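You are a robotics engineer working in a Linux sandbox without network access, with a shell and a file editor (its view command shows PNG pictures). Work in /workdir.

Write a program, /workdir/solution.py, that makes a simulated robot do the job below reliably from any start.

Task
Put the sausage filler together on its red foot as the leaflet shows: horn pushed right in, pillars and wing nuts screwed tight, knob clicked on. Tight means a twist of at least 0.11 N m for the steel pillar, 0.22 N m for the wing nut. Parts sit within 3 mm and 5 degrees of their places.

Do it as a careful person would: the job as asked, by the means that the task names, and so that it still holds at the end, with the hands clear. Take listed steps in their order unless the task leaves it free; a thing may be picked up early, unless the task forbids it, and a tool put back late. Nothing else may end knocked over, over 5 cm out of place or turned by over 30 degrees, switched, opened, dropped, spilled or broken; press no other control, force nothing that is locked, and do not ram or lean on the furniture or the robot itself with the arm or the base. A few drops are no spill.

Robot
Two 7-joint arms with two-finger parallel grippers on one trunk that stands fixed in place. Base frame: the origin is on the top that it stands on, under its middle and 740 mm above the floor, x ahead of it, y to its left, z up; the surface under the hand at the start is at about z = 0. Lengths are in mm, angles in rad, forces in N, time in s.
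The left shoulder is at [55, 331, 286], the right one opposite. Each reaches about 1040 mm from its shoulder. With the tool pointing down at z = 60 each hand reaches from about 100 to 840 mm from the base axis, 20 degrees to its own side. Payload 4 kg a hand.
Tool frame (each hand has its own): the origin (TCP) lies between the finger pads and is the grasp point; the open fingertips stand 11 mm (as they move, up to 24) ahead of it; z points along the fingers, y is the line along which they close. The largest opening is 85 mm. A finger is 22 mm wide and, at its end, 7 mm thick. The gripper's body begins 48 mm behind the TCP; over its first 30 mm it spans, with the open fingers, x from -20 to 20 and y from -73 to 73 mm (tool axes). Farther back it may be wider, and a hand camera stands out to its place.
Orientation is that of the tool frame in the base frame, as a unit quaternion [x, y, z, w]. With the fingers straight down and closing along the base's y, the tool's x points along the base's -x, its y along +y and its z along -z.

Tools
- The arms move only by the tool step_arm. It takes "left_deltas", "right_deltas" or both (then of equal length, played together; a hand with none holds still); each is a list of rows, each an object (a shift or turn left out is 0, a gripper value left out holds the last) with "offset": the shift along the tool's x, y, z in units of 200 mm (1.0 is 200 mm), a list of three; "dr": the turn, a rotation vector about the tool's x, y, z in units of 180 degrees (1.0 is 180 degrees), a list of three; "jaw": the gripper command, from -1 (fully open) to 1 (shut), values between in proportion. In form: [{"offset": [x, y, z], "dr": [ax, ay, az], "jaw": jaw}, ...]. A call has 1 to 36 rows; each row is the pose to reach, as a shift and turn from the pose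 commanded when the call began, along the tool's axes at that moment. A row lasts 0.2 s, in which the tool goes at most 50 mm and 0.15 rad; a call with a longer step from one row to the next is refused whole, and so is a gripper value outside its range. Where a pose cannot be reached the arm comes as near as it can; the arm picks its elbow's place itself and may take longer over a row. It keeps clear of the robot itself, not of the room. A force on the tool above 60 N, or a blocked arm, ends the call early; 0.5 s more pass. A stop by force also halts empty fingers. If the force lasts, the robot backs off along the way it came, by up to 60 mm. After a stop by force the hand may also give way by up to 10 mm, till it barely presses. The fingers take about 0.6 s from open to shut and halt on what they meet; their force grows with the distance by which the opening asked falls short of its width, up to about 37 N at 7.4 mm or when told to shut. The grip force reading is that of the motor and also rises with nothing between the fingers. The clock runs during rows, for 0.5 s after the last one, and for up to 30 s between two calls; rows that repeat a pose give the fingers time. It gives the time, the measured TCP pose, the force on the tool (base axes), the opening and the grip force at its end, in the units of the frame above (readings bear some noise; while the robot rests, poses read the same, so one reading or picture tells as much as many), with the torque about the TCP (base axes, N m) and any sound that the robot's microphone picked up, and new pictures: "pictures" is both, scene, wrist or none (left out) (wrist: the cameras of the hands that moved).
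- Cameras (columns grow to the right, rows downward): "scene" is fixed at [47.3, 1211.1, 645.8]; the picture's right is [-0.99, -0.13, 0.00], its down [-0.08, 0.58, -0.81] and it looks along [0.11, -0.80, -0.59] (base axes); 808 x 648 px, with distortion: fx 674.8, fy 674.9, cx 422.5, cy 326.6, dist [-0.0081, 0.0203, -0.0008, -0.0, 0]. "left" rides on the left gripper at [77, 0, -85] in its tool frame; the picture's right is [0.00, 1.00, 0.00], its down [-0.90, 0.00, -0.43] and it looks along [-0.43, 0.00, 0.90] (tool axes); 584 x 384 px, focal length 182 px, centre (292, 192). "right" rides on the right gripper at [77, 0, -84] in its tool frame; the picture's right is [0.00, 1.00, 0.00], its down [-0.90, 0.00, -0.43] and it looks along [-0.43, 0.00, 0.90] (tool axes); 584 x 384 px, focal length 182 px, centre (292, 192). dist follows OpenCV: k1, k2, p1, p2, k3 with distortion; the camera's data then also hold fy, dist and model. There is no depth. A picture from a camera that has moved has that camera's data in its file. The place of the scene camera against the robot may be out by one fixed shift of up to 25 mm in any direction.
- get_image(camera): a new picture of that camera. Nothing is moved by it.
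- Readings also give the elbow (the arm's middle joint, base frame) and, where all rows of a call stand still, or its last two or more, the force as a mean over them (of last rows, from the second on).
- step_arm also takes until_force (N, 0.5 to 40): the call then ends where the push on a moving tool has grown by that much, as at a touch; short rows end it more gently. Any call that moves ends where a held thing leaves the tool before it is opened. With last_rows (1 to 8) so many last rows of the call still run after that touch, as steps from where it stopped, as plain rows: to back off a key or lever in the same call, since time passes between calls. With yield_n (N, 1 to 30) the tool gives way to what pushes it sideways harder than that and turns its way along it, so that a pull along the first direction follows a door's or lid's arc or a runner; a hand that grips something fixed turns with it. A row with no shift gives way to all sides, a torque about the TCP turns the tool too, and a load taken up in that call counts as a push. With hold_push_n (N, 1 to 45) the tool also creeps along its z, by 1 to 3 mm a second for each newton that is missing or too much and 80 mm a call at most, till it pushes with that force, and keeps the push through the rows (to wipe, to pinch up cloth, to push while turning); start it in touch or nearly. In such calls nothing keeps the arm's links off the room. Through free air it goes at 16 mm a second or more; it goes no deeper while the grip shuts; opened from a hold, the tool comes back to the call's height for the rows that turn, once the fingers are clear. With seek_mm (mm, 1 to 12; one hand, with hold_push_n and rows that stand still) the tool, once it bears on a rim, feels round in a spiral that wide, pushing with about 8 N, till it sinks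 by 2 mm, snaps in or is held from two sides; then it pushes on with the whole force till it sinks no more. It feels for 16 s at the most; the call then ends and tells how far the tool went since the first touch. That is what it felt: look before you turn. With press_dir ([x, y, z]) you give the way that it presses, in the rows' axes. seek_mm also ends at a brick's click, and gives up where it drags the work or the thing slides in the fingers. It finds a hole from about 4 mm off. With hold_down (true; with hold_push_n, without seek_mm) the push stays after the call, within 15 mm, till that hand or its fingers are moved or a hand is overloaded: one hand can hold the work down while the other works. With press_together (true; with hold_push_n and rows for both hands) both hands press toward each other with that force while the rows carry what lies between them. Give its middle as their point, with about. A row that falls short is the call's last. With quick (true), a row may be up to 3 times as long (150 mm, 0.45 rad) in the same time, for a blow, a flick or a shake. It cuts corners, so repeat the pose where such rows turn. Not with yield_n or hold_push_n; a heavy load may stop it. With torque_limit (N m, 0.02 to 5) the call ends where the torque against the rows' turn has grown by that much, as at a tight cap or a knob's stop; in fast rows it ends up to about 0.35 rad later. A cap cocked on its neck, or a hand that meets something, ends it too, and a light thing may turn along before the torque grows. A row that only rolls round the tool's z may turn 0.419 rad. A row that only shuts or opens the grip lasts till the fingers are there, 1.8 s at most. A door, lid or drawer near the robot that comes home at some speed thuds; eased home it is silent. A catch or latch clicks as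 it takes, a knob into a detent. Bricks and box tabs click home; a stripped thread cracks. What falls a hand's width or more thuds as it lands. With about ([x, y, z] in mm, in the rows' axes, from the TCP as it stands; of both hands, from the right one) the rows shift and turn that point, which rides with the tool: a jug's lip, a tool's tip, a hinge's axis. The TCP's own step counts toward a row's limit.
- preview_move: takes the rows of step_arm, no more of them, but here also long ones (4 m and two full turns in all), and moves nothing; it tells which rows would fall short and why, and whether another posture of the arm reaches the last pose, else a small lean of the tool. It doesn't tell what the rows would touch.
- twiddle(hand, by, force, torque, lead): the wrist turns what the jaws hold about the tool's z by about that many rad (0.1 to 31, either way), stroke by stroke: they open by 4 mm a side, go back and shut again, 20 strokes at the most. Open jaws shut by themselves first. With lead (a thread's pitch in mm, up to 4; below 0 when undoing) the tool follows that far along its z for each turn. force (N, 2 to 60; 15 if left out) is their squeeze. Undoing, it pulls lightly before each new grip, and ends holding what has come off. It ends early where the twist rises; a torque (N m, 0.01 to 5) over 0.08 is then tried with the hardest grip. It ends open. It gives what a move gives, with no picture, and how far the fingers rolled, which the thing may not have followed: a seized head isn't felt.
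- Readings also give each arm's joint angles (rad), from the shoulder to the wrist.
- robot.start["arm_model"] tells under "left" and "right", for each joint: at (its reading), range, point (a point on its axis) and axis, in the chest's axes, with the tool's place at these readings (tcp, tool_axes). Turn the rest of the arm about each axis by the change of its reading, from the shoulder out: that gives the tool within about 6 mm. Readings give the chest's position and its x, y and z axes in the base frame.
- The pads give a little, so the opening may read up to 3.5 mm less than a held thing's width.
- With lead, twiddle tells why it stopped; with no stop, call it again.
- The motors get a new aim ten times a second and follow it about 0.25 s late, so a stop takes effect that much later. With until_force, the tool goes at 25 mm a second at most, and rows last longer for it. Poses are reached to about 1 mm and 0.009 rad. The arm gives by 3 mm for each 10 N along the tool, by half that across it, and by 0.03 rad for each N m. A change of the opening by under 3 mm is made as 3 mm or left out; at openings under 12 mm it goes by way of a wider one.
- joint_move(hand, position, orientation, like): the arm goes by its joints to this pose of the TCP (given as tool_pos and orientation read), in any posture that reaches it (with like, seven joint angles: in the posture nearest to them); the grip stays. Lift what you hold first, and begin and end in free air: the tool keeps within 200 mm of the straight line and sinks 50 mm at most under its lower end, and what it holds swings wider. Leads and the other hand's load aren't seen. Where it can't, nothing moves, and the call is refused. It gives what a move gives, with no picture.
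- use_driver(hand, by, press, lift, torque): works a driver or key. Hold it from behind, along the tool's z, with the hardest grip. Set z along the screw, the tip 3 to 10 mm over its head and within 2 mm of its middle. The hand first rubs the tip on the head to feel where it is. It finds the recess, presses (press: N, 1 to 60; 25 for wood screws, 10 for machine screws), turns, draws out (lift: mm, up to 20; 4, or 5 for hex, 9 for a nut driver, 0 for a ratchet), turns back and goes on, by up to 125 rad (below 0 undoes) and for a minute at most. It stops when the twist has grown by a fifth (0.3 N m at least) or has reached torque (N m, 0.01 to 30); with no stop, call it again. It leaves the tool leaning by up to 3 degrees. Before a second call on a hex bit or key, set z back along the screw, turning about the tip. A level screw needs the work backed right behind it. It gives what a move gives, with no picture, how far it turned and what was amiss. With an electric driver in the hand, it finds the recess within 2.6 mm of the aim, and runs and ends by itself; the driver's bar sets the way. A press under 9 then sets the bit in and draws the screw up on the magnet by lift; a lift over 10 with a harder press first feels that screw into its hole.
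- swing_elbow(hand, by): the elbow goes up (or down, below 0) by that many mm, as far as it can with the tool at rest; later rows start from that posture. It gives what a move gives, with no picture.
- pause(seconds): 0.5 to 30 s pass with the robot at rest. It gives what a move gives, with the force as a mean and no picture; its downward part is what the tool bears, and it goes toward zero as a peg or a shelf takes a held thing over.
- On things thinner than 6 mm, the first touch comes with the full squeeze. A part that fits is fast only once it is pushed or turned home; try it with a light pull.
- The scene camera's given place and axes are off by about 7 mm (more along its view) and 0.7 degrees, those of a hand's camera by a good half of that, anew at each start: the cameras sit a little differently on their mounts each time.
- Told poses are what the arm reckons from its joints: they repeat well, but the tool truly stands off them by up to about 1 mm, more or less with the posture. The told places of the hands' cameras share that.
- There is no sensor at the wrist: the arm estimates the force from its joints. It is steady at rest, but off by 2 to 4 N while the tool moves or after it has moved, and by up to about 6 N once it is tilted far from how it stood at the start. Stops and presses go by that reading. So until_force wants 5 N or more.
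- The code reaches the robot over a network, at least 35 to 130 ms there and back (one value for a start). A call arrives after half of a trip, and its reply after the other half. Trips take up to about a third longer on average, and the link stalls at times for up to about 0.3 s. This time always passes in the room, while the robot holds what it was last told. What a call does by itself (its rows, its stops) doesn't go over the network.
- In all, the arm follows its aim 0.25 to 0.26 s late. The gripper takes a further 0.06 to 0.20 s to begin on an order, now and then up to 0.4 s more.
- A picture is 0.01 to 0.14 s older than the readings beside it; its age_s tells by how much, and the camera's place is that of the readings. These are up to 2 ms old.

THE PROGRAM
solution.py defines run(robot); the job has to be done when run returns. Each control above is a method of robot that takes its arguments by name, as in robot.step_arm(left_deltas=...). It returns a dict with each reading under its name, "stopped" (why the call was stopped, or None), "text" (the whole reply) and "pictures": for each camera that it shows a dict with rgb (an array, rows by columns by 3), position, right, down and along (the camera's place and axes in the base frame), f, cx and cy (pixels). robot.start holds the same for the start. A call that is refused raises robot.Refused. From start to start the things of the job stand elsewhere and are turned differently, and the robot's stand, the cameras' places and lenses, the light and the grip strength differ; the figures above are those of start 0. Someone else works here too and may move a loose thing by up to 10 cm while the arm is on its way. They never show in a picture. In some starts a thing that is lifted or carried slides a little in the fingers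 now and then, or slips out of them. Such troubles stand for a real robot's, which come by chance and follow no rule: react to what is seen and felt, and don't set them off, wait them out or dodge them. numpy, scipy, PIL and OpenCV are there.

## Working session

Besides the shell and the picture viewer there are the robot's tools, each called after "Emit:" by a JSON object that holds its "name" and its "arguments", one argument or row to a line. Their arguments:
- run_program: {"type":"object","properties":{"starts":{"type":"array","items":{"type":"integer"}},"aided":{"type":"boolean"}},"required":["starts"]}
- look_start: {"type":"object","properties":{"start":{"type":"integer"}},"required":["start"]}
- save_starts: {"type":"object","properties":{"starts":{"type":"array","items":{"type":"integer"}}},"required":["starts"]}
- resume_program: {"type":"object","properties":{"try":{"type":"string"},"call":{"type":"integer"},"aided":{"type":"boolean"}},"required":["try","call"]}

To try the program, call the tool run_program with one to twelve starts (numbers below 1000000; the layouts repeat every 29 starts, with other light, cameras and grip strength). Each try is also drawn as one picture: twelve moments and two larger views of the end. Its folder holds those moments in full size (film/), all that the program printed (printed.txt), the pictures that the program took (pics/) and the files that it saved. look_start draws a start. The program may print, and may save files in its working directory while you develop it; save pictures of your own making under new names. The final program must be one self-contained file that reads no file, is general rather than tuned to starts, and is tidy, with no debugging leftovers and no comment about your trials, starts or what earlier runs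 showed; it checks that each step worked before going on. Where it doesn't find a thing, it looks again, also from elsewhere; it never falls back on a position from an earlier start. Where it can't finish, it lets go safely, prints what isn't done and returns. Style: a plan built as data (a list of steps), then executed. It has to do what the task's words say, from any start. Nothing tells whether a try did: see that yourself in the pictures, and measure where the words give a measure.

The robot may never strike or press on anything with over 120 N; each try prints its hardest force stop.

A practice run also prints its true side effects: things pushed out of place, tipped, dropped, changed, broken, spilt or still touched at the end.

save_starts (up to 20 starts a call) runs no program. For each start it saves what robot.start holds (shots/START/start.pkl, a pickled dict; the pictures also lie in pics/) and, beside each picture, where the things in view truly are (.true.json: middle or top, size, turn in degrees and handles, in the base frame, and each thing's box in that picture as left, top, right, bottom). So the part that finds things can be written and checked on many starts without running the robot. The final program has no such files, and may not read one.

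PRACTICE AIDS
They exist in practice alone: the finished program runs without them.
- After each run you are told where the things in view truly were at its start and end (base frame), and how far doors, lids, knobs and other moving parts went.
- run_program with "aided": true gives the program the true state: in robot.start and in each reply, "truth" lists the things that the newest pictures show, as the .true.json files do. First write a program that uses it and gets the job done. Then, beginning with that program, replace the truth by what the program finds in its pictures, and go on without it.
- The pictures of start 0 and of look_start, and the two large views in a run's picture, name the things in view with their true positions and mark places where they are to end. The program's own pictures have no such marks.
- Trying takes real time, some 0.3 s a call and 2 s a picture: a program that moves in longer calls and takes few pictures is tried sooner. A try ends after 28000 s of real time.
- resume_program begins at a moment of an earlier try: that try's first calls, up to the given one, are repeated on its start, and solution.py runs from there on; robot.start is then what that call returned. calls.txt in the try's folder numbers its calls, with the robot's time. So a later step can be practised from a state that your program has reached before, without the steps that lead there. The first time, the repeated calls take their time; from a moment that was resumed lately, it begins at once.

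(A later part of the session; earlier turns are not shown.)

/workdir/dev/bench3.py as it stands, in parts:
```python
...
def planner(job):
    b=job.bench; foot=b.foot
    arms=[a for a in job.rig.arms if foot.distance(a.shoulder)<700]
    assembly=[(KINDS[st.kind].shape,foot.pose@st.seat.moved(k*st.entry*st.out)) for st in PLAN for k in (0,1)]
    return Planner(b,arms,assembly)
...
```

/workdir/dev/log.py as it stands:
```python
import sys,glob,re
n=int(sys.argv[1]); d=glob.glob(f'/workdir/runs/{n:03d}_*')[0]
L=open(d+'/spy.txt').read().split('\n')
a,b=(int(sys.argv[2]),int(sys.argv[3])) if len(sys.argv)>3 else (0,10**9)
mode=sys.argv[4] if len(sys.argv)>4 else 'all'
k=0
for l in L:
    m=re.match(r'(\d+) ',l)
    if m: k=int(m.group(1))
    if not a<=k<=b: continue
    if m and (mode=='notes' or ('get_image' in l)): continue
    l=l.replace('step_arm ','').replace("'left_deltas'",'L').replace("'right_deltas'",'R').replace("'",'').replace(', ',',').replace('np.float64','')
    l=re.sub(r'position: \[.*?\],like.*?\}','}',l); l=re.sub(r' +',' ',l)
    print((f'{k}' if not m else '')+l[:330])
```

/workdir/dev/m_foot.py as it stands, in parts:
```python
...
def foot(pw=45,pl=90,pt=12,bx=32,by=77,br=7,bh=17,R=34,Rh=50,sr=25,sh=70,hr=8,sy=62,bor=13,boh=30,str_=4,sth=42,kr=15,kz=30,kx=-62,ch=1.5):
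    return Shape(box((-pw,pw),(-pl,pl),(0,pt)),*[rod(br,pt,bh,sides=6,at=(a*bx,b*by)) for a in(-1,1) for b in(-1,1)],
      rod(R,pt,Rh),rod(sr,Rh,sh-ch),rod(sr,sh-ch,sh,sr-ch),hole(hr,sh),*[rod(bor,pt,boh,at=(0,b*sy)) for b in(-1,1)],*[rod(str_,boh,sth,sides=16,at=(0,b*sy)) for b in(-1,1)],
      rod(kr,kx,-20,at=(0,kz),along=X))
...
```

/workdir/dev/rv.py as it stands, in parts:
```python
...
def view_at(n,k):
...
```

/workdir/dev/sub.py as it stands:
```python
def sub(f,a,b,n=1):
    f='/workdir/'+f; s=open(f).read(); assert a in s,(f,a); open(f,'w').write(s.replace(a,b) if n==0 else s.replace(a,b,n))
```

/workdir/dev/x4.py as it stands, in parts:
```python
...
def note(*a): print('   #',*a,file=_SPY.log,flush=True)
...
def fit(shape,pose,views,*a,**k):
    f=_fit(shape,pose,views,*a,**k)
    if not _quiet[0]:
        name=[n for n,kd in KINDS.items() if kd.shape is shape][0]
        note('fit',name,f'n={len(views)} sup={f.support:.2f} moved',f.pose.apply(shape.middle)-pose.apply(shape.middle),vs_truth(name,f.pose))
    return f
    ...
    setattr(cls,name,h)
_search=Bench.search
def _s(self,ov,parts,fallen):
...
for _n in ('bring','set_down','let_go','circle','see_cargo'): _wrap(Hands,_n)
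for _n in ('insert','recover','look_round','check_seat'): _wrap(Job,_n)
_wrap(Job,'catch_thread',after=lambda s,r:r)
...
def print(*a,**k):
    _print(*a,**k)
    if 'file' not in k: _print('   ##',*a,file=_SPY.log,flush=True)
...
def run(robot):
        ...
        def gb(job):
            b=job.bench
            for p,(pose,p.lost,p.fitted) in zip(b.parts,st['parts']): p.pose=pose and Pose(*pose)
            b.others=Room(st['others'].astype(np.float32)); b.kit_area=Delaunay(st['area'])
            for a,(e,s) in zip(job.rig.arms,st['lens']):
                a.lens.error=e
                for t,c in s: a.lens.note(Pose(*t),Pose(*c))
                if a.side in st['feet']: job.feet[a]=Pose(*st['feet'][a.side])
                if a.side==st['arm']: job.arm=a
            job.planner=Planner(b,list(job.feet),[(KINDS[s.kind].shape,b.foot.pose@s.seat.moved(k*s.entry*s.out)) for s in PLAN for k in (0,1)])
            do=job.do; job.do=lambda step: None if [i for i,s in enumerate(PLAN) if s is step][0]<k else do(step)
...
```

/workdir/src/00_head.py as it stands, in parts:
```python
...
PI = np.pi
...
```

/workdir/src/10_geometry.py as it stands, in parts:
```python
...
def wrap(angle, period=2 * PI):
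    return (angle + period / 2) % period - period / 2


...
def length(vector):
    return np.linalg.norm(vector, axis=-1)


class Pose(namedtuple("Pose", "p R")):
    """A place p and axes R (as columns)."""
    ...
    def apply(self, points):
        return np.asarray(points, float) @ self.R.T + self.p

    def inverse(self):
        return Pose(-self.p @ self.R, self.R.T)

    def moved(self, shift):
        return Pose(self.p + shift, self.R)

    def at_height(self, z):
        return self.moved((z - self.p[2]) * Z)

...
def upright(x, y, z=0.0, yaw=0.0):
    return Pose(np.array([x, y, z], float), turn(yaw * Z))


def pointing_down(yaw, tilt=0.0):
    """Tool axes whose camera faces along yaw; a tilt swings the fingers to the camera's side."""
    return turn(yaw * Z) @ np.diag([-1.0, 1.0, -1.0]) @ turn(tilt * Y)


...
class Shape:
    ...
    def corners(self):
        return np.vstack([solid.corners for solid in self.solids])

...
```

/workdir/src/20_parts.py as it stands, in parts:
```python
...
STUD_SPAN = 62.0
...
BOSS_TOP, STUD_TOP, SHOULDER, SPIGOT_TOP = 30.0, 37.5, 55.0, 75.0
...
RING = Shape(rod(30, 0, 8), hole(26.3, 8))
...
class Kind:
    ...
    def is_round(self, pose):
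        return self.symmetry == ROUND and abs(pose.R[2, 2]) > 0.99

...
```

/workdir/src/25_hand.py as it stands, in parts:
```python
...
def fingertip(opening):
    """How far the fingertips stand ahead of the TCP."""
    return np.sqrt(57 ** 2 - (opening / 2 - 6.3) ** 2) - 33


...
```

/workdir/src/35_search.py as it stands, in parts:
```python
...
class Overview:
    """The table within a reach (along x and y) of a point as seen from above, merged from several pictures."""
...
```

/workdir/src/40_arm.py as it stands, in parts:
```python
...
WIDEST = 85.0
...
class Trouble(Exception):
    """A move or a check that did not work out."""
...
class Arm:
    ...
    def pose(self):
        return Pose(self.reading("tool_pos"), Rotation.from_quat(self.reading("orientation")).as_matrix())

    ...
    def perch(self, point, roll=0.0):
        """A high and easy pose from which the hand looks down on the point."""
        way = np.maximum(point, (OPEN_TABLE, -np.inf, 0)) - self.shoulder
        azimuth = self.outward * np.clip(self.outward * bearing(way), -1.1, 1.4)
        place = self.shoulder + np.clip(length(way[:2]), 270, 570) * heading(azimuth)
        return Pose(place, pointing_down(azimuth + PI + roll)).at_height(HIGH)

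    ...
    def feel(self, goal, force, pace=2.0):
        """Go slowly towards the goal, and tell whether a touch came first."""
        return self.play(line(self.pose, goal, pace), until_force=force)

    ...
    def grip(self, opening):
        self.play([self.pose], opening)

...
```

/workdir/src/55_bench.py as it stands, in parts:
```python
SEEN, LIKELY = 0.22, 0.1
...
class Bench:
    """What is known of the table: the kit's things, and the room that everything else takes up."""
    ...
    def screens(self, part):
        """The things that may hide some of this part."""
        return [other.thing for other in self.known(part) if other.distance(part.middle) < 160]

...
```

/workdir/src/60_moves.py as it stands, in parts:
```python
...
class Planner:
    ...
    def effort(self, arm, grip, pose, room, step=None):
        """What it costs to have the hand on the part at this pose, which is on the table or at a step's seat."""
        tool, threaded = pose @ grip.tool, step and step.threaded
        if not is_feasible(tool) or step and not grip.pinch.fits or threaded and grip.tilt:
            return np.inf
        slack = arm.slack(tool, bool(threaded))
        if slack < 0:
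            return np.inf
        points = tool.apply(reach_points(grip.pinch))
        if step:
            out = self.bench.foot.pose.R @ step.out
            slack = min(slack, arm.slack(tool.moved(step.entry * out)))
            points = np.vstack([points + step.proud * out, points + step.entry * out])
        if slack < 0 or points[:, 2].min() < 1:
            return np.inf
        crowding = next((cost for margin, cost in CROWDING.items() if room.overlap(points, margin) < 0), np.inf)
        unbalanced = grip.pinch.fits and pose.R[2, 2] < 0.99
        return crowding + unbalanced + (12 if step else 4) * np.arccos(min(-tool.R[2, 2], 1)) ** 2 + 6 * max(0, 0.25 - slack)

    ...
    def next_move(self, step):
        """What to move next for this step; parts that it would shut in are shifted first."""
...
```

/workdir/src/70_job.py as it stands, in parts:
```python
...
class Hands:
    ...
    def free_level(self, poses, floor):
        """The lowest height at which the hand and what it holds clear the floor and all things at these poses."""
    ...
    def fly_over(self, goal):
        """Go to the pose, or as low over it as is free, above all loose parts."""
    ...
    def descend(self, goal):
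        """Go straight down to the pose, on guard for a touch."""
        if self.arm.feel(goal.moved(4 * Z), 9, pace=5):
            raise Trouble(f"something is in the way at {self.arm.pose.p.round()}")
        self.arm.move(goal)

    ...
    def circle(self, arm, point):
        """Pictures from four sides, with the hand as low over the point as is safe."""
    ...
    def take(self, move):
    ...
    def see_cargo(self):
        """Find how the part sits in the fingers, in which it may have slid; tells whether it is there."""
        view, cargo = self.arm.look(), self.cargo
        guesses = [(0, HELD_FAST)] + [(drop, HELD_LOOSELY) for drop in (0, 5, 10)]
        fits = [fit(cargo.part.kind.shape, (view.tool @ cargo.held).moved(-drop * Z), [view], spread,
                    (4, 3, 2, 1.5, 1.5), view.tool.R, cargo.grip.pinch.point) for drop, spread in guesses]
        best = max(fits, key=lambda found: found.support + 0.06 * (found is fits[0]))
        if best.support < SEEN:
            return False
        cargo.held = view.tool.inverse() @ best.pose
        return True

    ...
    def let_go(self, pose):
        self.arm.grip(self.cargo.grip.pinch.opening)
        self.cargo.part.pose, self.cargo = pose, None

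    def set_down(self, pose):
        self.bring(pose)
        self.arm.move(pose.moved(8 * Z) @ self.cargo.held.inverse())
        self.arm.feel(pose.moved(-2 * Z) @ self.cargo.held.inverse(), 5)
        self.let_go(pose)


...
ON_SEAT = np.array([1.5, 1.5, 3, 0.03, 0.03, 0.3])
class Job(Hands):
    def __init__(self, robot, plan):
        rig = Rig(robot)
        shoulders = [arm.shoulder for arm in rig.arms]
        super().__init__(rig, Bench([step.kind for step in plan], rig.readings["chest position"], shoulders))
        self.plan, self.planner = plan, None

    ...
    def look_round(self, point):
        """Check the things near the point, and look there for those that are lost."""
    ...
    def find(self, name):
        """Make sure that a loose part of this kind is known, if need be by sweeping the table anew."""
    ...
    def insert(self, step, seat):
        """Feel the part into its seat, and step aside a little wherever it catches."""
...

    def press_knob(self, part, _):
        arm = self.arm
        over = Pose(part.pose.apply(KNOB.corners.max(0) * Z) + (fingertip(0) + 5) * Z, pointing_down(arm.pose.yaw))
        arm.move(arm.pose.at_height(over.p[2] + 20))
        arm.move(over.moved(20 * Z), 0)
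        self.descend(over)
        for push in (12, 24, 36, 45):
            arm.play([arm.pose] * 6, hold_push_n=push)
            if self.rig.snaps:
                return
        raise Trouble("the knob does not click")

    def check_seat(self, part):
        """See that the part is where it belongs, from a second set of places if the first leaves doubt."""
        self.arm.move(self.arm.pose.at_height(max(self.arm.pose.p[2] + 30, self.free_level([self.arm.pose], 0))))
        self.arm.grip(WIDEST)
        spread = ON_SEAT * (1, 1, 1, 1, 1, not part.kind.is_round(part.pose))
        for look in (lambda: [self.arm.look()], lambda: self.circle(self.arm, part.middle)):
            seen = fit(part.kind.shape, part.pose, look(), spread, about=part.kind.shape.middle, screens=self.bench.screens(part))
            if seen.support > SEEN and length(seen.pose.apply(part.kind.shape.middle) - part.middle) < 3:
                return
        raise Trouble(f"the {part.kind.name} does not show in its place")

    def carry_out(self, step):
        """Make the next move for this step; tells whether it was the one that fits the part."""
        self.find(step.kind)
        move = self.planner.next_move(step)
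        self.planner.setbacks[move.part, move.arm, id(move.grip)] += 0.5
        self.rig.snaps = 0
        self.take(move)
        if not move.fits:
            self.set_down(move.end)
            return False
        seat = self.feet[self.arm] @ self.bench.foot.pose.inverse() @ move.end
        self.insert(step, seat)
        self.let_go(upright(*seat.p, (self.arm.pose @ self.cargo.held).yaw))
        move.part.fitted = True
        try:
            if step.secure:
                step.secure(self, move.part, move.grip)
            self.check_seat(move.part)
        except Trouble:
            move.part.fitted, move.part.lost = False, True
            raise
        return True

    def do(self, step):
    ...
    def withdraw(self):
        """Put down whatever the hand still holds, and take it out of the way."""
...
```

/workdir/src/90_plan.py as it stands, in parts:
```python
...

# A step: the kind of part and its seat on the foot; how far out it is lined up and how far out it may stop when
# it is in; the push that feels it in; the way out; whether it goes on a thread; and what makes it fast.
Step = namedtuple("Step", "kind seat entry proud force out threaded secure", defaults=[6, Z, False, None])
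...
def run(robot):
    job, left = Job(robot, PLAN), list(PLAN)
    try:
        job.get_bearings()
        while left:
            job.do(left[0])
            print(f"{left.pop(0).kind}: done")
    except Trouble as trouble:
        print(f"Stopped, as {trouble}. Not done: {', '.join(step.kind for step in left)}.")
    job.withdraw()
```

View /workdir/dev/out/a.png

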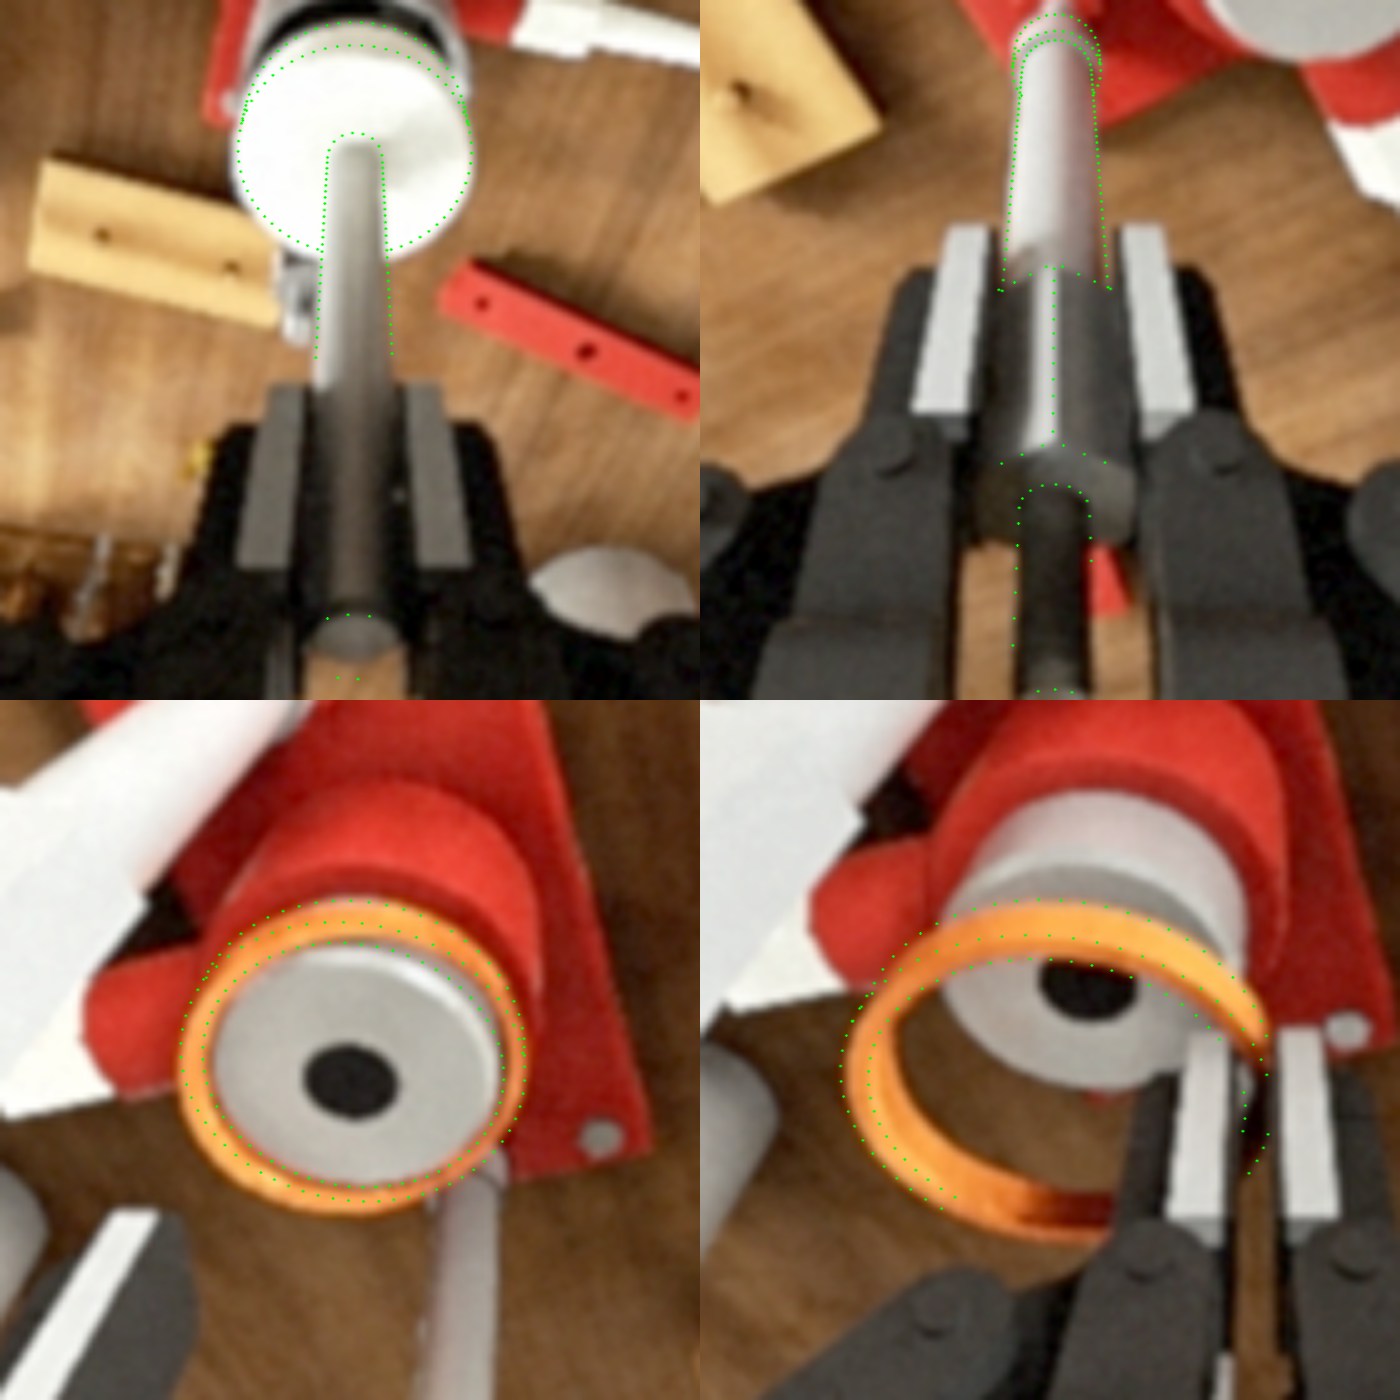

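```bash
cd /workdir
ls runs; grep -l horn runs/*/solution.py | head -20; for n in 009 010 011 012; do echo == $n; grep -h "push\|until_force\|TRUE\|heard" runs/${n}*/spy.txt | cut -c1-260 | head -14; done
```

```text
002_start1
004_start7
005_start21
006_start21
007_start21
008_start0
009_start21
010_start21
011_start21
012_start21
013_start21
014_start6
015_start6
016_start35
017_start35
018_start35
019_start35
020_start35
021_start35
022_start35
023_start35
024_start35
025_start35
026_start35
027_start35
028_start35
029_start35
030_start29
030_start30
031_start31
031_start32
031_start33
031_start34
031_start36
031_start37
031_start38
031_start39
031_start40
031_start41
031_start42
031_start64
032_start34
032_start54
033_start43
033_start54
034_start44
034_start45
034_start46
034_start47
034_start48
034_start49
034_start50
034_start51
034_start52
034_start53
034_start55
034_start56
035_start44
036_start47
037_start47
runs/006_start21/solution.py
runs/009_start21/solution.py
runs/010_start21/solution.py
runs/011_start21/solution.py
runs/012_start21/solution.py
runs/035_start44/solution.py
runs/036_start47/solution.py
runs/037_start47/solution.py
== 009
== 010
   # TRUE [([297.0, 290.0, 13.0], -75.0, 90, [0.0, 25.0])]
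   # TRUE [([296.0, 290.0, 72.0], -75.0, 90, [60.0, 85.0])]
   # TRUE [([132.0, 20.0, 63.0], -90.0, 90, [50.0, 76.0])]
   # TRUE [([143.0, 20.0, 34.0], -90.0, 90, [21.0, 47.0])]
27 40.9 step_arm {'left_deltas': 16, 'until_force': 8} p=[185.7, 20.7, 47.9] F=[-2.8, 0.6, -0.6] T=[-0.14, -0.44, -0.04] w=28.9 g=44.6 q7=-1.166 stopped in row 16 (left hand): the force on the tool changed by as much as was asked; the commanded pose now lies o
   # TRUE [([171.0, 20.0, 34.0], -90.0, 90, [21.0, 47.0])]
   # TRUE [([171.0, 21.0, 34.0], -91.0, 89, [21.0, 47.0])]
== 011
   # TRUE [([170.0, 20.0, 32.0], -90.0, 93, [17.0, 47.0])]
   # TRUE [([247.0, 178.0, 88.0], -87.0, 0, [16.0, 161.0]), ([307.0, 180.0, 108.0], -89.0, 0, [36.0, 180.0])]
   # TRUE [([247.0, 178.0, 88.0], -87.0, 0, [16.0, 161.0]), ([261.0, -43.0, 141.0], -90.0, 0, [68.0, 213.0])]
   # TRUE [([247.0, 178.0, 88.0], -87.0, 0, [16.0, 161.0]), ([261.0, -43.0, 113.0], -90.0, 1, [41.0, 186.0])]
30 84.8 step_arm {'left_deltas': 10, 'until_force': 6} p=[260.0, -41.7, 142.4] F=[-0.9, -0.4, -1.3] T=[0.12, -0.38, 0.08] w=16.9 g=44.1 q7=-0.618 stopped in row 7 (left hand): the force on the tool changed by as much as was asked; the commanded pose now lies o
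   # TRUE [([247.0, 178.0, 88.0], -87.0, 0, [16.0, 161.0]), ([260.0, -42.0, 106.0], -90.0, 0, [34.0, 178.0])]
   # TRUE [([247.0, 178.0, 88.0], -87.0, 0, [16.0, 161.0]), ([260.0, -42.0, 104.0], -58.0, 0, [32.0, 176.0])]
   # TRUE [([247.0, 178.0, 88.0], -87.0, 0, [16.0, 161.0]), ([260.0, -42.0, 102.0], -85.0, 0, [30.0, 175.0])]
   # TRUE [([247.0, 178.0, 88.0], -87.0, 0, [16.0, 161.0]), ([260.0, -42.0, 102.0], -87.0, 0, [30.0, 175.0])]
   # TRUE [([247.0, 178.0, 88.0], -87.0, 0, [16.0, 161.0]), ([260.0, -42.0, 102.0], -89.0, 0, [30.0, 175.0])]
== 012
   # TRUE [([171.0, 20.0, 34.0], -90.0, 90, [21.0, 47.0])]
   # TRUE [([167.0, 20.0, 33.0], -90.0, 92, [19.0, 47.0])]
   # TRUE [([167.0, 20.0, 32.0], -90.0, 93, [16.0, 47.0])]grep: runs/009*/spy.txt: No such file or directory
```

```bash
cd /workdir; cut -c1-420 runs/010*/spy.txt | tail -12; echo; cut -c1-300 runs/012*/spy.txt | tail -22;  echo; cut -c1-300 runs/013*/spy.txt | tail -22
```

```text
32 44.1 step_arm {'left_deltas': 1} p=[185.7, 21.0, 47.8] F=[-15.7, -0.9, 1.0] T=[-0.17, -0.39, 0.02] w=28.9 g=43.4 q7=-1.155 
   # [-0.78  0.37  0.02] [-15.7  -0.9   1. ]
33 44.8 step_arm {'left_deltas': 1} p=[185.7, 21.0, 47.8] F=[-18.7, -1.4, 1.3] T=[-0.17, -0.41, 0.04] w=28.9 g=43.7 q7=-1.154 
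   # [-0.78  0.37  0.02] [-18.7  -1.4   1.3]
34 45.6 step_arm {'left_deltas': 1} p=[185.7, 21.0, 47.8] F=[-21.7, -1.8, 1.5] T=[-0.18, -0.4, 0.06] w=28.9 g=43.8 q7=-1.15 
   # [-0.78  0.4   0.02] [-21.7  -1.8   1.5]
35 46.4 step_arm {'left_deltas': 1} p=[185.7, 21.0, 47.8] F=[-24.6, -2.2, 1.8] T=[-0.21, -0.4, 0.07] w=28.9 g=43.8 q7=-1.148 
   # [-0.83  0.43  0.05] [-24.6  -2.2   1.8]
36 47.1 step_arm {'left_deltas': 1} p=[185.7, 21.0, 47.8] F=[-27.4, -2.8, 1.9] T=[-0.2, -0.39, 0.08] w=28.9 g=44.0 q7=-1.147 
   # [-0.83  0.48  0.05] [-27.4  -2.8   1.9]
37 None get_image {'camera': 'left'}   taken
   # TRUE [([171.0, 21.0, 34.0], -91.0, 89, [21.0, 47.0])]

141 185.7 step_arm {'left_deltas': 4} p=[240.8, 43.5, 217.5] F=[-1.1, -0.9, 4.0] T=[0.21, -0.32, 0.15] w=49.9 g=0.1 q7=-1.855 
142 187.1 step_arm {'left_deltas': 4} p=[258.9, 56.3, 229.7] F=[-2.4, 1.3, 2.9] T=[-0.09, -0.36, 0.02] w=49.9 g=0.1 q7=-1.524 
143 188.4 step_arm {'left_deltas': 4} p=[257.5, 57.5, 225.6] F=[-1.0, -0.7, 3.8] T=[0.26, -0.27, 0.04] w=49.9 g=0.1 q7=-1.525 
144 189.8 step_arm {'left_deltas': 4} p=[257.6, 56.9, 222.2] F=[-2.3, 0.3, 3.1] T=[-0.01, -0.37, 0.1] w=49.9 g=0.1 q7=-1.524 
145 191.2 step_arm {'left_deltas': 4} p=[258.3, 56.5, 217.9] F=[-1.5, 0.9, 3.2] T=[-0.01, -0.26, 0.12] w=49.9 g=0.2 q7=-1.522 
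146 192.5 step_arm {'left_deltas': 4} p=[257.5, 56.7, 214.0] F=[-0.9, 1.5, 3.9] T=[-0.14, -0.16, 0.01] w=49.9 g=0.1 q7=-1.52 
147 193.9 step_arm {'left_deltas': 4} p=[297.1, -32.8, 226.4] F=[-0.6, 0.9, 2.3] T=[-0.13, -0.16, 0.12] w=49.9 g=0.0 q7=-1.716 
148 195.3 step_arm {'left_deltas': 4} p=[297.9, -31.6, 223.5] F=[-1.4, 0.8, 2.8] T=[-0.14, -0.3, 0.17] w=49.9 g=0.0 q7=-1.71 
149 196.7 step_arm {'left_deltas': 4} p=[298.1, -31.7, 218.3] F=[-2.2, 1.7, 4.2] T=[-0.23, -0.45, 0.08] w=49.9 g=0.0 q7=-1.709 
150 198.0 step_arm {'left_deltas': 4} p=[297.4, -33.0, 214.9] F=[-3.5, 1.8, 3.9] T=[-0.08, -0.6, 0.02] w=49.9 g=0.1 q7=-1.71 
151 199.4 step_arm {'left_deltas': 4} p=[297.7, -31.4, 211.2] F=[-2.3, 1.0, 3.0] T=[0.03, -0.34, 0.1] w=49.9 g=0.0 q7=-1.705 
152 200.6 step_arm {'left_deltas': 3} p=[272.0, 4.2, 214.0] F=[-0.9, 0.6, 3.0] T=[-0.1, -0.24, 0.1] w=49.9 g=0.1 q7=-1.74 
153 201.9 step_arm {'left_deltas': 4} p=[271.9, 4.7, 209.8] F=[-0.8, 0.4, 2.9] T=[-0.04, -0.28, -0.02] w=49.9 g=0.1 q7=-1.738 
154 203.3 step_arm {'left_deltas': 4} p=[272.0, 4.5, 205.9] F=[-1.6, 1.0, 3.4] T=[-0.05, -0.34, 0.12] w=49.9 g=0.0 q7=-1.735 
155 204.6 step_arm {'left_deltas': 4} p=[271.9, 4.6, 202.1] F=[-1.5, 1.2, 3.1] T=[-0.14, -0.35, -0.03] w=49.9 g=0.1 q7=-1.733 
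156 206.0 step_arm {'left_deltas': 4} p=[271.9, 4.1, 197.7] F=[-1.5, 2.1, 2.8] T=[-0.17, -0.18, 0.07] w=49.9 g=0.0 q7=-1.731 
157 209.6 step_arm {'left_deltas': 15} p=[245.3, 28.3, 220.4] F=[-1.2, 0.0, 2.1] T=[0.02, -0.3, 0.03] w=49.9 g=0.0 q7=-0.082 
158 211.0 step_arm {'left_deltas': 4} p=[244.7, 27.7, 215.6] F=[-1.5, 0.4, 3.9] T=[0.04, -0.36, 0.06] w=49.9 g=0.1 q7=-0.068 
159 212.3 step_arm {'left_deltas': 4} p=[244.7, 27.8, 212.5] F=[-1.3, -0.6, 3.7] T=[0.08, -0.34, 0.02] w=49.9 g=0.2 q7=-0.068 
160 213.7 step_arm {'left_deltas': 4} p=[245.5, 28.4, 207.8] F=[-1.4, -0.4, 3.4] T=[0.03, -0.26, 0.1] w=49.9 g=0.1 q7=-0.066 
161 215.1 step_arm {'left_deltas': 4} p=[244.8, 27.8, 203.9] F=[-1.4, -0.4, 3.0] T=[0.04, -0.26, 0.05] w=49.9 g=0.1 q7=-0.068 
   # D [0.73 0.48 0.35 0.52 0.64 1.71] [1.13 0.86 0.65 0.91 1.08 4.  ]

   # TRUE [([104.0, 16.0, 4.0], 2.0, 0, [0.0, 8.0])]
41 257.6 step_arm {'left_deltas': 17} p=[261.6, 17.8, 130.7] F=[-1.4, 0.5, 2.1] T=[0.03, -0.18, 0.04] w=55.1 g=0.0 q7=-0.588 stops so far: 1, the hardest at 60 N
42 None get_image {'camera': 'left'}   taken
   # TRUE [([104.0, 16.0, 4.0], 2.0, 0, [0.0, 8.0])]
43 None get_image {'camera': 'left'}   taken
   # held [-1.93  0.09 27.99] -> [-2.49  0.17 28.05] [-0.03  6.14  1.63] 0.170091107225916
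44 258.6 step_arm {'left_deltas': 1} p=[262.1, 17.9, 114.0] F=[-0.5, 0.3, 2.7] T=[0.07, -0.1, -0.01] w=55.1 g=0.1 q7=-0.597 stops so far: 1, the hardest at 60 N
45 259.3 step_arm {'left_deltas': 1} p=[262.3, 18.0, 109.8] F=[-1.1, 0.3, 1.9] T=[0.11, -0.31, 0.11] w=55.1 g=0.0 q7=-0.597 stops so far: 1, the hardest at 60 N
46 260.1 step_arm {'left_deltas': 1} p=[261.7, 18.3, 106.3] F=[-2.2, 0.4, 2.0] T=[0.04, -0.32, 0.03] w=55.1 g=0.1 q7=-0.614 stops so far: 1, the hardest at 60 N
   # settle err [-0.45  0.19  0.26] [ 3.8  -2.41  0.16]
47 None get_image {'camera': 'left'}   taken
   # TRUE [([104.0, 16.0, 4.0], 2.0, 0, [0.0, 8.0])]
48 263.5 step_arm {'left_deltas': 14, 'until_force': 6} p=[262.5, 17.8, 79.0] F=[-0.4, -0.6, 2.5] T=[0.13, -0.12, 0.15] w=55.1 g=0.1 q7=-0.637 stops so far: 1, the hardest at 60 N
   # DOWN False [ 0.29 -0.39 -3.04] [-0.4 -0.6  2.5]
49 None get_image {'camera': 'left'}   taken
   # TRUE [([104.0, 16.0, 4.0], 2.0, 0, [0.0, 8.0])]
50 264.6 step_arm {'left_deltas': 1} p=[262.5, 17.9, 79.0] F=[-0.6, -0.6, 2.4] T=[0.12, -0.17, 0.14] w=70.5 g=0.0 q7=-0.637 stops so far: 1, the hardest at 60 N
51 None get_image {'camera': 'left'}   taken
   # TRUE [([104.0, 16.0, 4.0], 2.0, 0, [0.0, 8.0])]
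52 266.0 step_arm {'left_deltas': 4} p=[261.5, 17.9, 219.7] F=[-1.8, 2.3, -0.8] T=[-0.22, -0.31, -0.04] w=70.5 g=0.0 q7=-0.469 stops so far: 1, the hardest at 60 N
53 None get_image {'camera': 'left'}   taken
   # TRUE [([104.0, 16.0, 4.0], 2.0, 0, [0.0, 8.0])]
```

```bash
cd /workdir/dev; python3 - <<'E'
from sub import sub
s=open('/workdir/src/90_plan.py').read()
a=s.index('# A step'); b=s.index('def run')
s=s[:a]+'''Step = namedtuple("Step", [
    "kind", "seat",  # the kind of part, and its seat on the foot
    "entry",  # how far out it is lined up
    "proud",  # how far out it may stop when it has gone in
    "secure",  # what makes it fast
    "threaded",
    "drop",  # how far out the hand has to let go
    "force",  # the push that feels it in
    "out"], defaults=[None, False, 0, 6, Z])

PLAN = [
    Step("horn", upright(-89, 0, 21.5), 34, 3, force=8, out=-X),
    Step("pillar", upright(0, -STUD_SPAN, BOSS_TOP), 13, 6, Job.tighten_pillar, threaded=True),
    Step("pillar", upright(0, STUD_SPAN, BOSS_TOP), 13, 6, Job.tighten_pillar, threaded=True),
    Step("ring", upright(0, 0, SHOULDER), 26, 19.5, Job.press_ring, drop=17),
    Step("barrel", upright(0, 0, 63), 18, 6, force=9),
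    Step("piston", upright(0, 0, SPIGOT_TOP), 84, 15),
    Step("crossbar", upright(0, 0, 154, PI / 2), 58, 8),
    Step("nut", upright(0, -STUD_SPAN, 168), 12, 8.5, Job.tighten_nut, threaded=True),
    Step("nut", upright(0, STUD_SPAN, 168), 12, 8.5, Job.tighten_nut, threaded=True),
    Step("buffer", upright(0, 0, 168), 44, 10),
    Step("knob", upright(0, 0, 193), 19, 6, Job.press_knob),
]


'''+s[b:]
open('/workdir/src/90_plan.py','w').write(s)
sub('src/60_moves.py','points + step.proud * out','points + step.drop * out')
sub('src/70_job.py','''        best = max(fits, key=lambda found: found.support + 0.06 * (found is fits[0]))
''','''        best = max(fits, key=lambda found: found.support * (1.35 if found is fits[0] else 1))
''')
sub('src/70_job.py','''    def press_knob(''','''    def press_ring(self, part, _):
        """Push it down the spigot with a fingertip on either side."""
        arm = self.arm
        easiest = arm.perch(part.pose.p).yaw
        slanting = easiest + wrap(self.feet[arm].yaw + PI / 4 - easiest, PI / 2)
        for yaw, force in ((slanting, 8), (slanting + PI / 2, 12), (slanting, 16)):
            down = Pose(part.pose.apply(RING.corners.max(0) * Z) + fingertip(55) * Z, pointing_down(yaw))
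            self.fly_over(down)
            arm.move(down.at_height(arm.pose.p[2]), 55)
            self.descend(down.moved(28 * Z))
            arm.feel(down.moved(-1.5 * Z), force)
            if arm.pose.p[2] < down.p[2] + 2:
                return
        raise Trouble("the ring does not go down the spigot")

    def press_knob(''')
s=open('/workdir/src/70_job.py').read()
a=s.index('    def check_seat('); b=s.index('    def do(')
s=s[:a]+'''    def shows_in_place(self, part):
        """Whether the part is seen where it belongs, from more sides if the first picture leaves doubt."""
        arm = self.arm
        arm.move(arm.pose.at_height(max(arm.pose.p[2] + 30, self.free_level([arm.pose], 0))))
        arm.grip(WIDEST)
        spread = ON_SEAT * (1, 1, 1, 1, 1, not part.kind.is_round(part.pose))
        for look in (lambda: [arm.look()], lambda: self.circle(arm, part.middle)):
            seen = fit(part.kind.shape, part.pose, look(), spread, about=part.kind.shape.middle, screens=self.bench.screens(part))
            if seen.support > SEEN and length(seen.pose.apply(part.kind.shape.middle) - part.middle) < 4:
                return True
        return False

    def make_fast(self, step, part, grip):
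        """Secure the part and see that it is there; if anything is amiss, look whether it has fallen off."""
        seat = part.pose
        for _ in range(2):
            part.pose, part.fitted, part.lost = seat, True, False
            try:
                if step.secure:
                    step.secure(self, part, grip)
                if self.shows_in_place(part):
                    return
            except Trouble as trouble:
                print(f"{step.kind}: {trouble}")
            part.fitted, part.lost = False, True
            self.look_round(seat.p)
            if not part.lost:
                raise Trouble(f"the {step.kind} has fallen off")
            self.fly_over(...)
        part.pose, part.fitted, part.lost = seat, True, False

    def carry_out(self, step):
        """Make the next move for this step; tells whether it was the one that fits the part."""
        self.find(step.kind)
        move = self.planner.next_move(step)
        self.planner.setbacks[move.part, move.arm, id(move.grip)] += 0.5
        self.rig.snaps = 0
        self.take(move)
        if not move.fits:
            self.set_down(move.end)
            return False
        seat = self.feet[self.arm] @ self.bench.foot.pose.inverse() @ move.end
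        self.insert(step, seat)
        self.let_go(upright(*seat.p, (self.arm.pose @ self.cargo.held).yaw))
        move.part.fitted = True
        try:
            if step.secure:
                step.secure(self, move.part, move.grip)
            if not self.shows_in_place(move.part):
                raise Trouble(f"the {step.kind} does not show in its place")
        except Trouble as doubt:
            self.follow_up(move.part, doubt)
        return True

'''+s[b:]
a=s.index('    def make_fast('); b=s.index('    def carry_out(')
s=s[:a]+'''    def follow_up(self, part, doubt):
        """After a failed check: fit the part anew if it lies on the table, else leave it and note the doubt."""
        seat = part.pose
        part.fitted, part.lost = False, True
        self.look_round(seat.p)
        if not part.lost:
            raise Trouble(f"the {part.kind.name} has fallen off")
        part.pose, part.fitted, part.lost = seat, True, False
        self.doubts.append(str(doubt))

'''+s[b:]
s=s.replace("self.plan, self.planner = plan, None","self.plan, self.planner, self.doubts = plan, None, []")
open('/workdir/src/70_job.py','w').write(s)
sub('src/90_plan.py','''    job.withdraw()''','''    job.withdraw()
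    for doubt in job.doubts:
        print(f"Perhaps not done: {doubt}.")''')
sub('dev/x4.py',"'check_seat'","'shows_in_place'")
sub('dev/x4.py','''_search=Bench.search''','''_sight=Overview.sightings
def _sg(self,kind,rests,count=10):
    S=sorted(_sight(self,kind,rests,count),key=lambda s:-s.rating)
    note('sightings',kind.name,[(round(float(s.rating),2),*s.pose.apply(kind.shape.middle).round().astype(int).tolist()) for s in S[:4]]); return S
Overview.sightings=_sg
_search=Bench.search''')
E
cat > /workdir/dev/go.sh <<'E'
#!/bin/bash
# go.sh            -> harness build; go.sh RUN STEP -> resume build, prints the call number
cd /workdir
if [ -z "$1" ]; then python3 dev/build.py dev/spy.py dev/x4.py; exit; fi
d=$(ls -d /workdir/runs/$1*); echo "RESUME=('$d',$2)" > dev/out/resume.py
python3 dev/build.py dev/spy.py dev/x4.py dev/out/resume.py; basename $d; grep "STEP $2 " $d/spy.txt
E
chmod +x go.sh; ./go.sh 037 3; sed -n '188,200p' ../runs/037*/calls.txt; grep -c preview ../runs/037*/spy.txt; python3 log.py 37 190 195 | cut -c1-100
```

```text
037_start47
   # =========== STEP 3 ring at spy call 193
188 488.4 s step_arm
189 566.2 s twiddle
190 577.0 s twiddle
191 578.1 s step_arm
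192 579.5 s step_arm
193 579.6 s get_image
194 582.8 s step_arm
195 593.8 s joint_move
196 593.9 s get_image
197 595.2 s step_arm
198 601.3 s step_arm
199 602.1 s step_arm
200 602.2 s get_image
0
190 577.0 twiddle {hand: left,by: 28,force: 20,torque: 0.3,lead: 1.25} p=[309.7,31.8,141.5] F=[0.2,0
190 # > check_seat 
191 578.1 {L: 1} p=[309.7,31.9,171.6] F=[0.2,0.6,-1.7] T=[-0.33,-0.03,-0.01] w=26.0 g=0.1 q=0.32,0.4
192 579.5 {L: 1} p=[309.6,31.8,171.4] F=[0.2,0.4,-1.7] T=[-0.3,-0.03,0.0] w=85.1 g=0.1 q=0.32,0.47,-
193 # fit pillar n=1 sup=0.52 moved [-1.4 -0.01 -1.06] err [-0.85 -0.32 -0.86] yaw -30.6/0.0 tilt 1.
193 ## pillar: done
193 # =========== STEP 3 ring at spy call 193
193 # > take ring left tilt 7 fits True [ 142.52 -192.68 0. ]->[310.36 -30.31 55. ]
194 582.8 {L: 1} p=[309.2,32.2,210.0] F=[0.5,-0.2,-0.4] T=[-0.14,-0.09,-0.1] w=85.1 g=0.1 q=0.28,0.4
195 593.8 joint_move {hand: left,} p=[163.9,-210.4,209.1] F=[0.6,-0.4,-1.6] T=[-0.09,-0.01,0.02] w=8
```

Emit:
{"name": "resume_program", "arguments": {
  "try": "037_start47",
  "call": 193,
  "aided": true
}}

```text
start 47: the program crashed; ended at 580 s after 0 calls; force stops 0; side effects: none; picture: runs/038_start47/film.png
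truly, at the start (base frame, mm): orange seal ring middle [142.0, -193.0, 4.0], turned 25.0 degrees; steel barrel middle [141.0, -91.0, 45.0], turned -75.0 degrees; white piston middle [205.0, -300.0, 66.0], turned 8.0 degrees; red crossbar middle [150.0, 134.0, 7.0], turned -15.0 degrees; rubber buffer middle [285.0, -308.0, 7.0], turned -113.0 degrees; white filling horn middle [335.0, 198.0, 13.0], turned -100.0 degrees; steel pillar middle [333.0, 124.0, 88.0], turned -93.0 degrees; steel pillar middle [393.0, 120.0, 88.0], turned -93.0 degrees; wing nut middle [321.0, 261.0, 11.0], turned -146.0 degrees; wing nut middle [453.0, 200.0, 11.0], turned 79.0 degrees; wooden push knob middle [373.0, -191.0, 17.0], turned -12.0 degrees; green resistor block middle [364.0, -396.0, 11.0], turned -87.0 degrees; sausage filler leaflet middle [581.0, -58.0, 133.0], turned -88.0 degrees; blue link middle [302.0, -397.0, 8.0], turned -87.0 degrees; blue link middle [357.0, -480.0, 8.0], turned -94.0 degrees; blue link middle [240.0, -395.0, 8.0], turned -94.0 degrees
truly, at the end (base frame, mm): orange seal ring middle [142.0, -193.0, 4.0], turned 25.0 degrees; steel barrel middle [141.0, -91.0, 45.0], turned -75.0 degrees; white piston middle [205.0, -300.0, 66.0], turned 8.0 degrees; red crossbar middle [150.0, 134.0, 7.0], turned -15.0 degrees; rubber buffer middle [285.0, -308.0, 7.0], turned -113.0 degrees; white filling horn middle [220.0, -30.0, 32.0], turned -90.0 degrees; steel pillar middle [310.0, 32.0, 102.0], turned 0.0 degrees; steel pillar middle [310.0, -92.0, 102.0], turned 46.0 degrees; wing nut middle [321.0, 261.0, 11.0], turned -146.0 degrees; wing nut middle [453.0, 200.0, 11.0], turned 79.0 degrees; wooden push knob middle [373.0, -191.0, 17.0],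 turned -12.0 degrees; pillar block middle [361.0, 123.0, 13.0], turned -3.0 degrees; sausage filler leaflet middle [581.0, -58.0, 133.0], turned -88.0 degrees; circuit leaflet middle [569.0, -680.0, 133.0], turned -90.0 degrees; white back panel middle [332.0, 425.0, 112.0], turned 90.0 degrees; clear front panel middle [372.0, 425.0, 112.0], turned 90.0 degrees
Traceback (most recent call last):
  File "solution.py", line 1545, in run
    _run(_SPY)
    ~~~~^^^^^^
  File "solution.py", line 1428, in run
    job.do(left[0])
    ~~~~~~^^^^^^^^^
  File "solution.py", line 1543, in <lambda>
    do=job.do; job.do=lambda step: None if [i for i,s in enumerate(PLAN) if s is step][0]<k else do(step)
                                                                                          ^
NameError: cannot access free variable 'k' where it is not associated with a value in enclosing scope. Did you mean: '_k'?
```

```bash
cd /workdir/dev; python3 - <<'E'
from sub import sub
sub('dev/x4.py','s.seat.moved(k*s.entry*s.out)) for s in PLAN for k in (0,1)','s.seat.moved(j*s.entry*s.out)) for s in PLAN for j in (0,1)')
E
./go.sh 037 3
```

```text
037_start47
   # =========== STEP 3 ring at spy call 193
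```

Emit:
{"name": "resume_program", "arguments": {
  "try": "037_start47",
  "call": 193,
  "aided": true
}}

```text
start 47: the program ran to its end; ended at 1374 s after 431 calls; force stops 0; side effects: none; picture: runs/039_start47/film.png
truly, at the start (base frame, mm): orange seal ring middle [142.0, -193.0, 4.0], turned 25.0 degrees; steel barrel middle [141.0, -91.0, 45.0], turned -75.0 degrees; white piston middle [205.0, -300.0, 66.0], turned 8.0 degrees; red crossbar middle [150.0, 134.0, 7.0], turned -15.0 degrees; rubber buffer middle [285.0, -308.0, 7.0], turned -113.0 degrees; white filling horn middle [335.0, 198.0, 13.0], turned -100.0 degrees; steel pillar middle [333.0, 124.0, 88.0], turned -93.0 degrees; steel pillar middle [393.0, 120.0, 88.0], turned -93.0 degrees; wing nut middle [321.0, 261.0, 11.0], turned -146.0 degrees; wing nut middle [453.0, 200.0, 11.0], turned 79.0 degrees; wooden push knob middle [373.0, -191.0, 17.0], turned -12.0 degrees; green resistor block middle [364.0, -396.0, 11.0], turned -87.0 degrees; sausage filler leaflet middle [581.0, -58.0, 133.0], turned -88.0 degrees; blue link middle [302.0, -397.0, 8.0], turned -87.0 degrees; blue link middle [357.0, -480.0, 8.0], turned -94.0 degrees; blue link middle [240.0, -395.0, 8.0], turned -94.0 degrees
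truly, at the end (base frame, mm): orange seal ring middle [310.0, -30.0, 59.0], turned 7.0 degrees; steel barrel middle [310.0, -30.0, 108.0], turned -151.0 degrees; white piston middle [310.0, -31.0, 141.0], turned -127.0 degrees; red crossbar middle [310.0, -31.0, 161.0], turned -90.0 degrees; rubber buffer middle [310.0, -31.0, 175.0], turned -143.0 degrees; white filling horn middle [220.0, -30.0, 32.0], turned -90.0 degrees; steel pillar middle [310.0, 32.0, 102.0], turned 0.0 degrees; steel pillar middle [310.0, -92.0, 102.0], turned 46.0 degrees; wing nut middle [310.0, 32.0, 178.0], turned -84.0 degrees; wing nut middle [310.0, -92.0, 178.0], turned 82.0 degrees; wooden push knob middle [310.0, -31.0, 210.0], turned -87.0 degrees; biltong box leaflet middle [201.0, 815.0, 133.0], turned 90.0 degrees; white back panel middle [332.0, 425.0, 112.0], turned 90.0 degrees; clear front panel middle [372.0, 425.0, 112.0], turned 90.0 degrees; biltong box frame middle [492.0, 695.0, 112.0], turned 90.0 degrees; notched end panel middle [412.0, 425.0, 112.0], turned 90.0 degrees
horn: done
pillar: done
pillar: done
ring: done
barrel: done
piston: done
crossbar: done
nut: done
nut: done
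buffer: the part slipped out of the fingers
buffer: the part slipped out of the fingers
buffer: done
knob: done
Perhaps not done: the left hand was held up at [310. -30. 267.].
```

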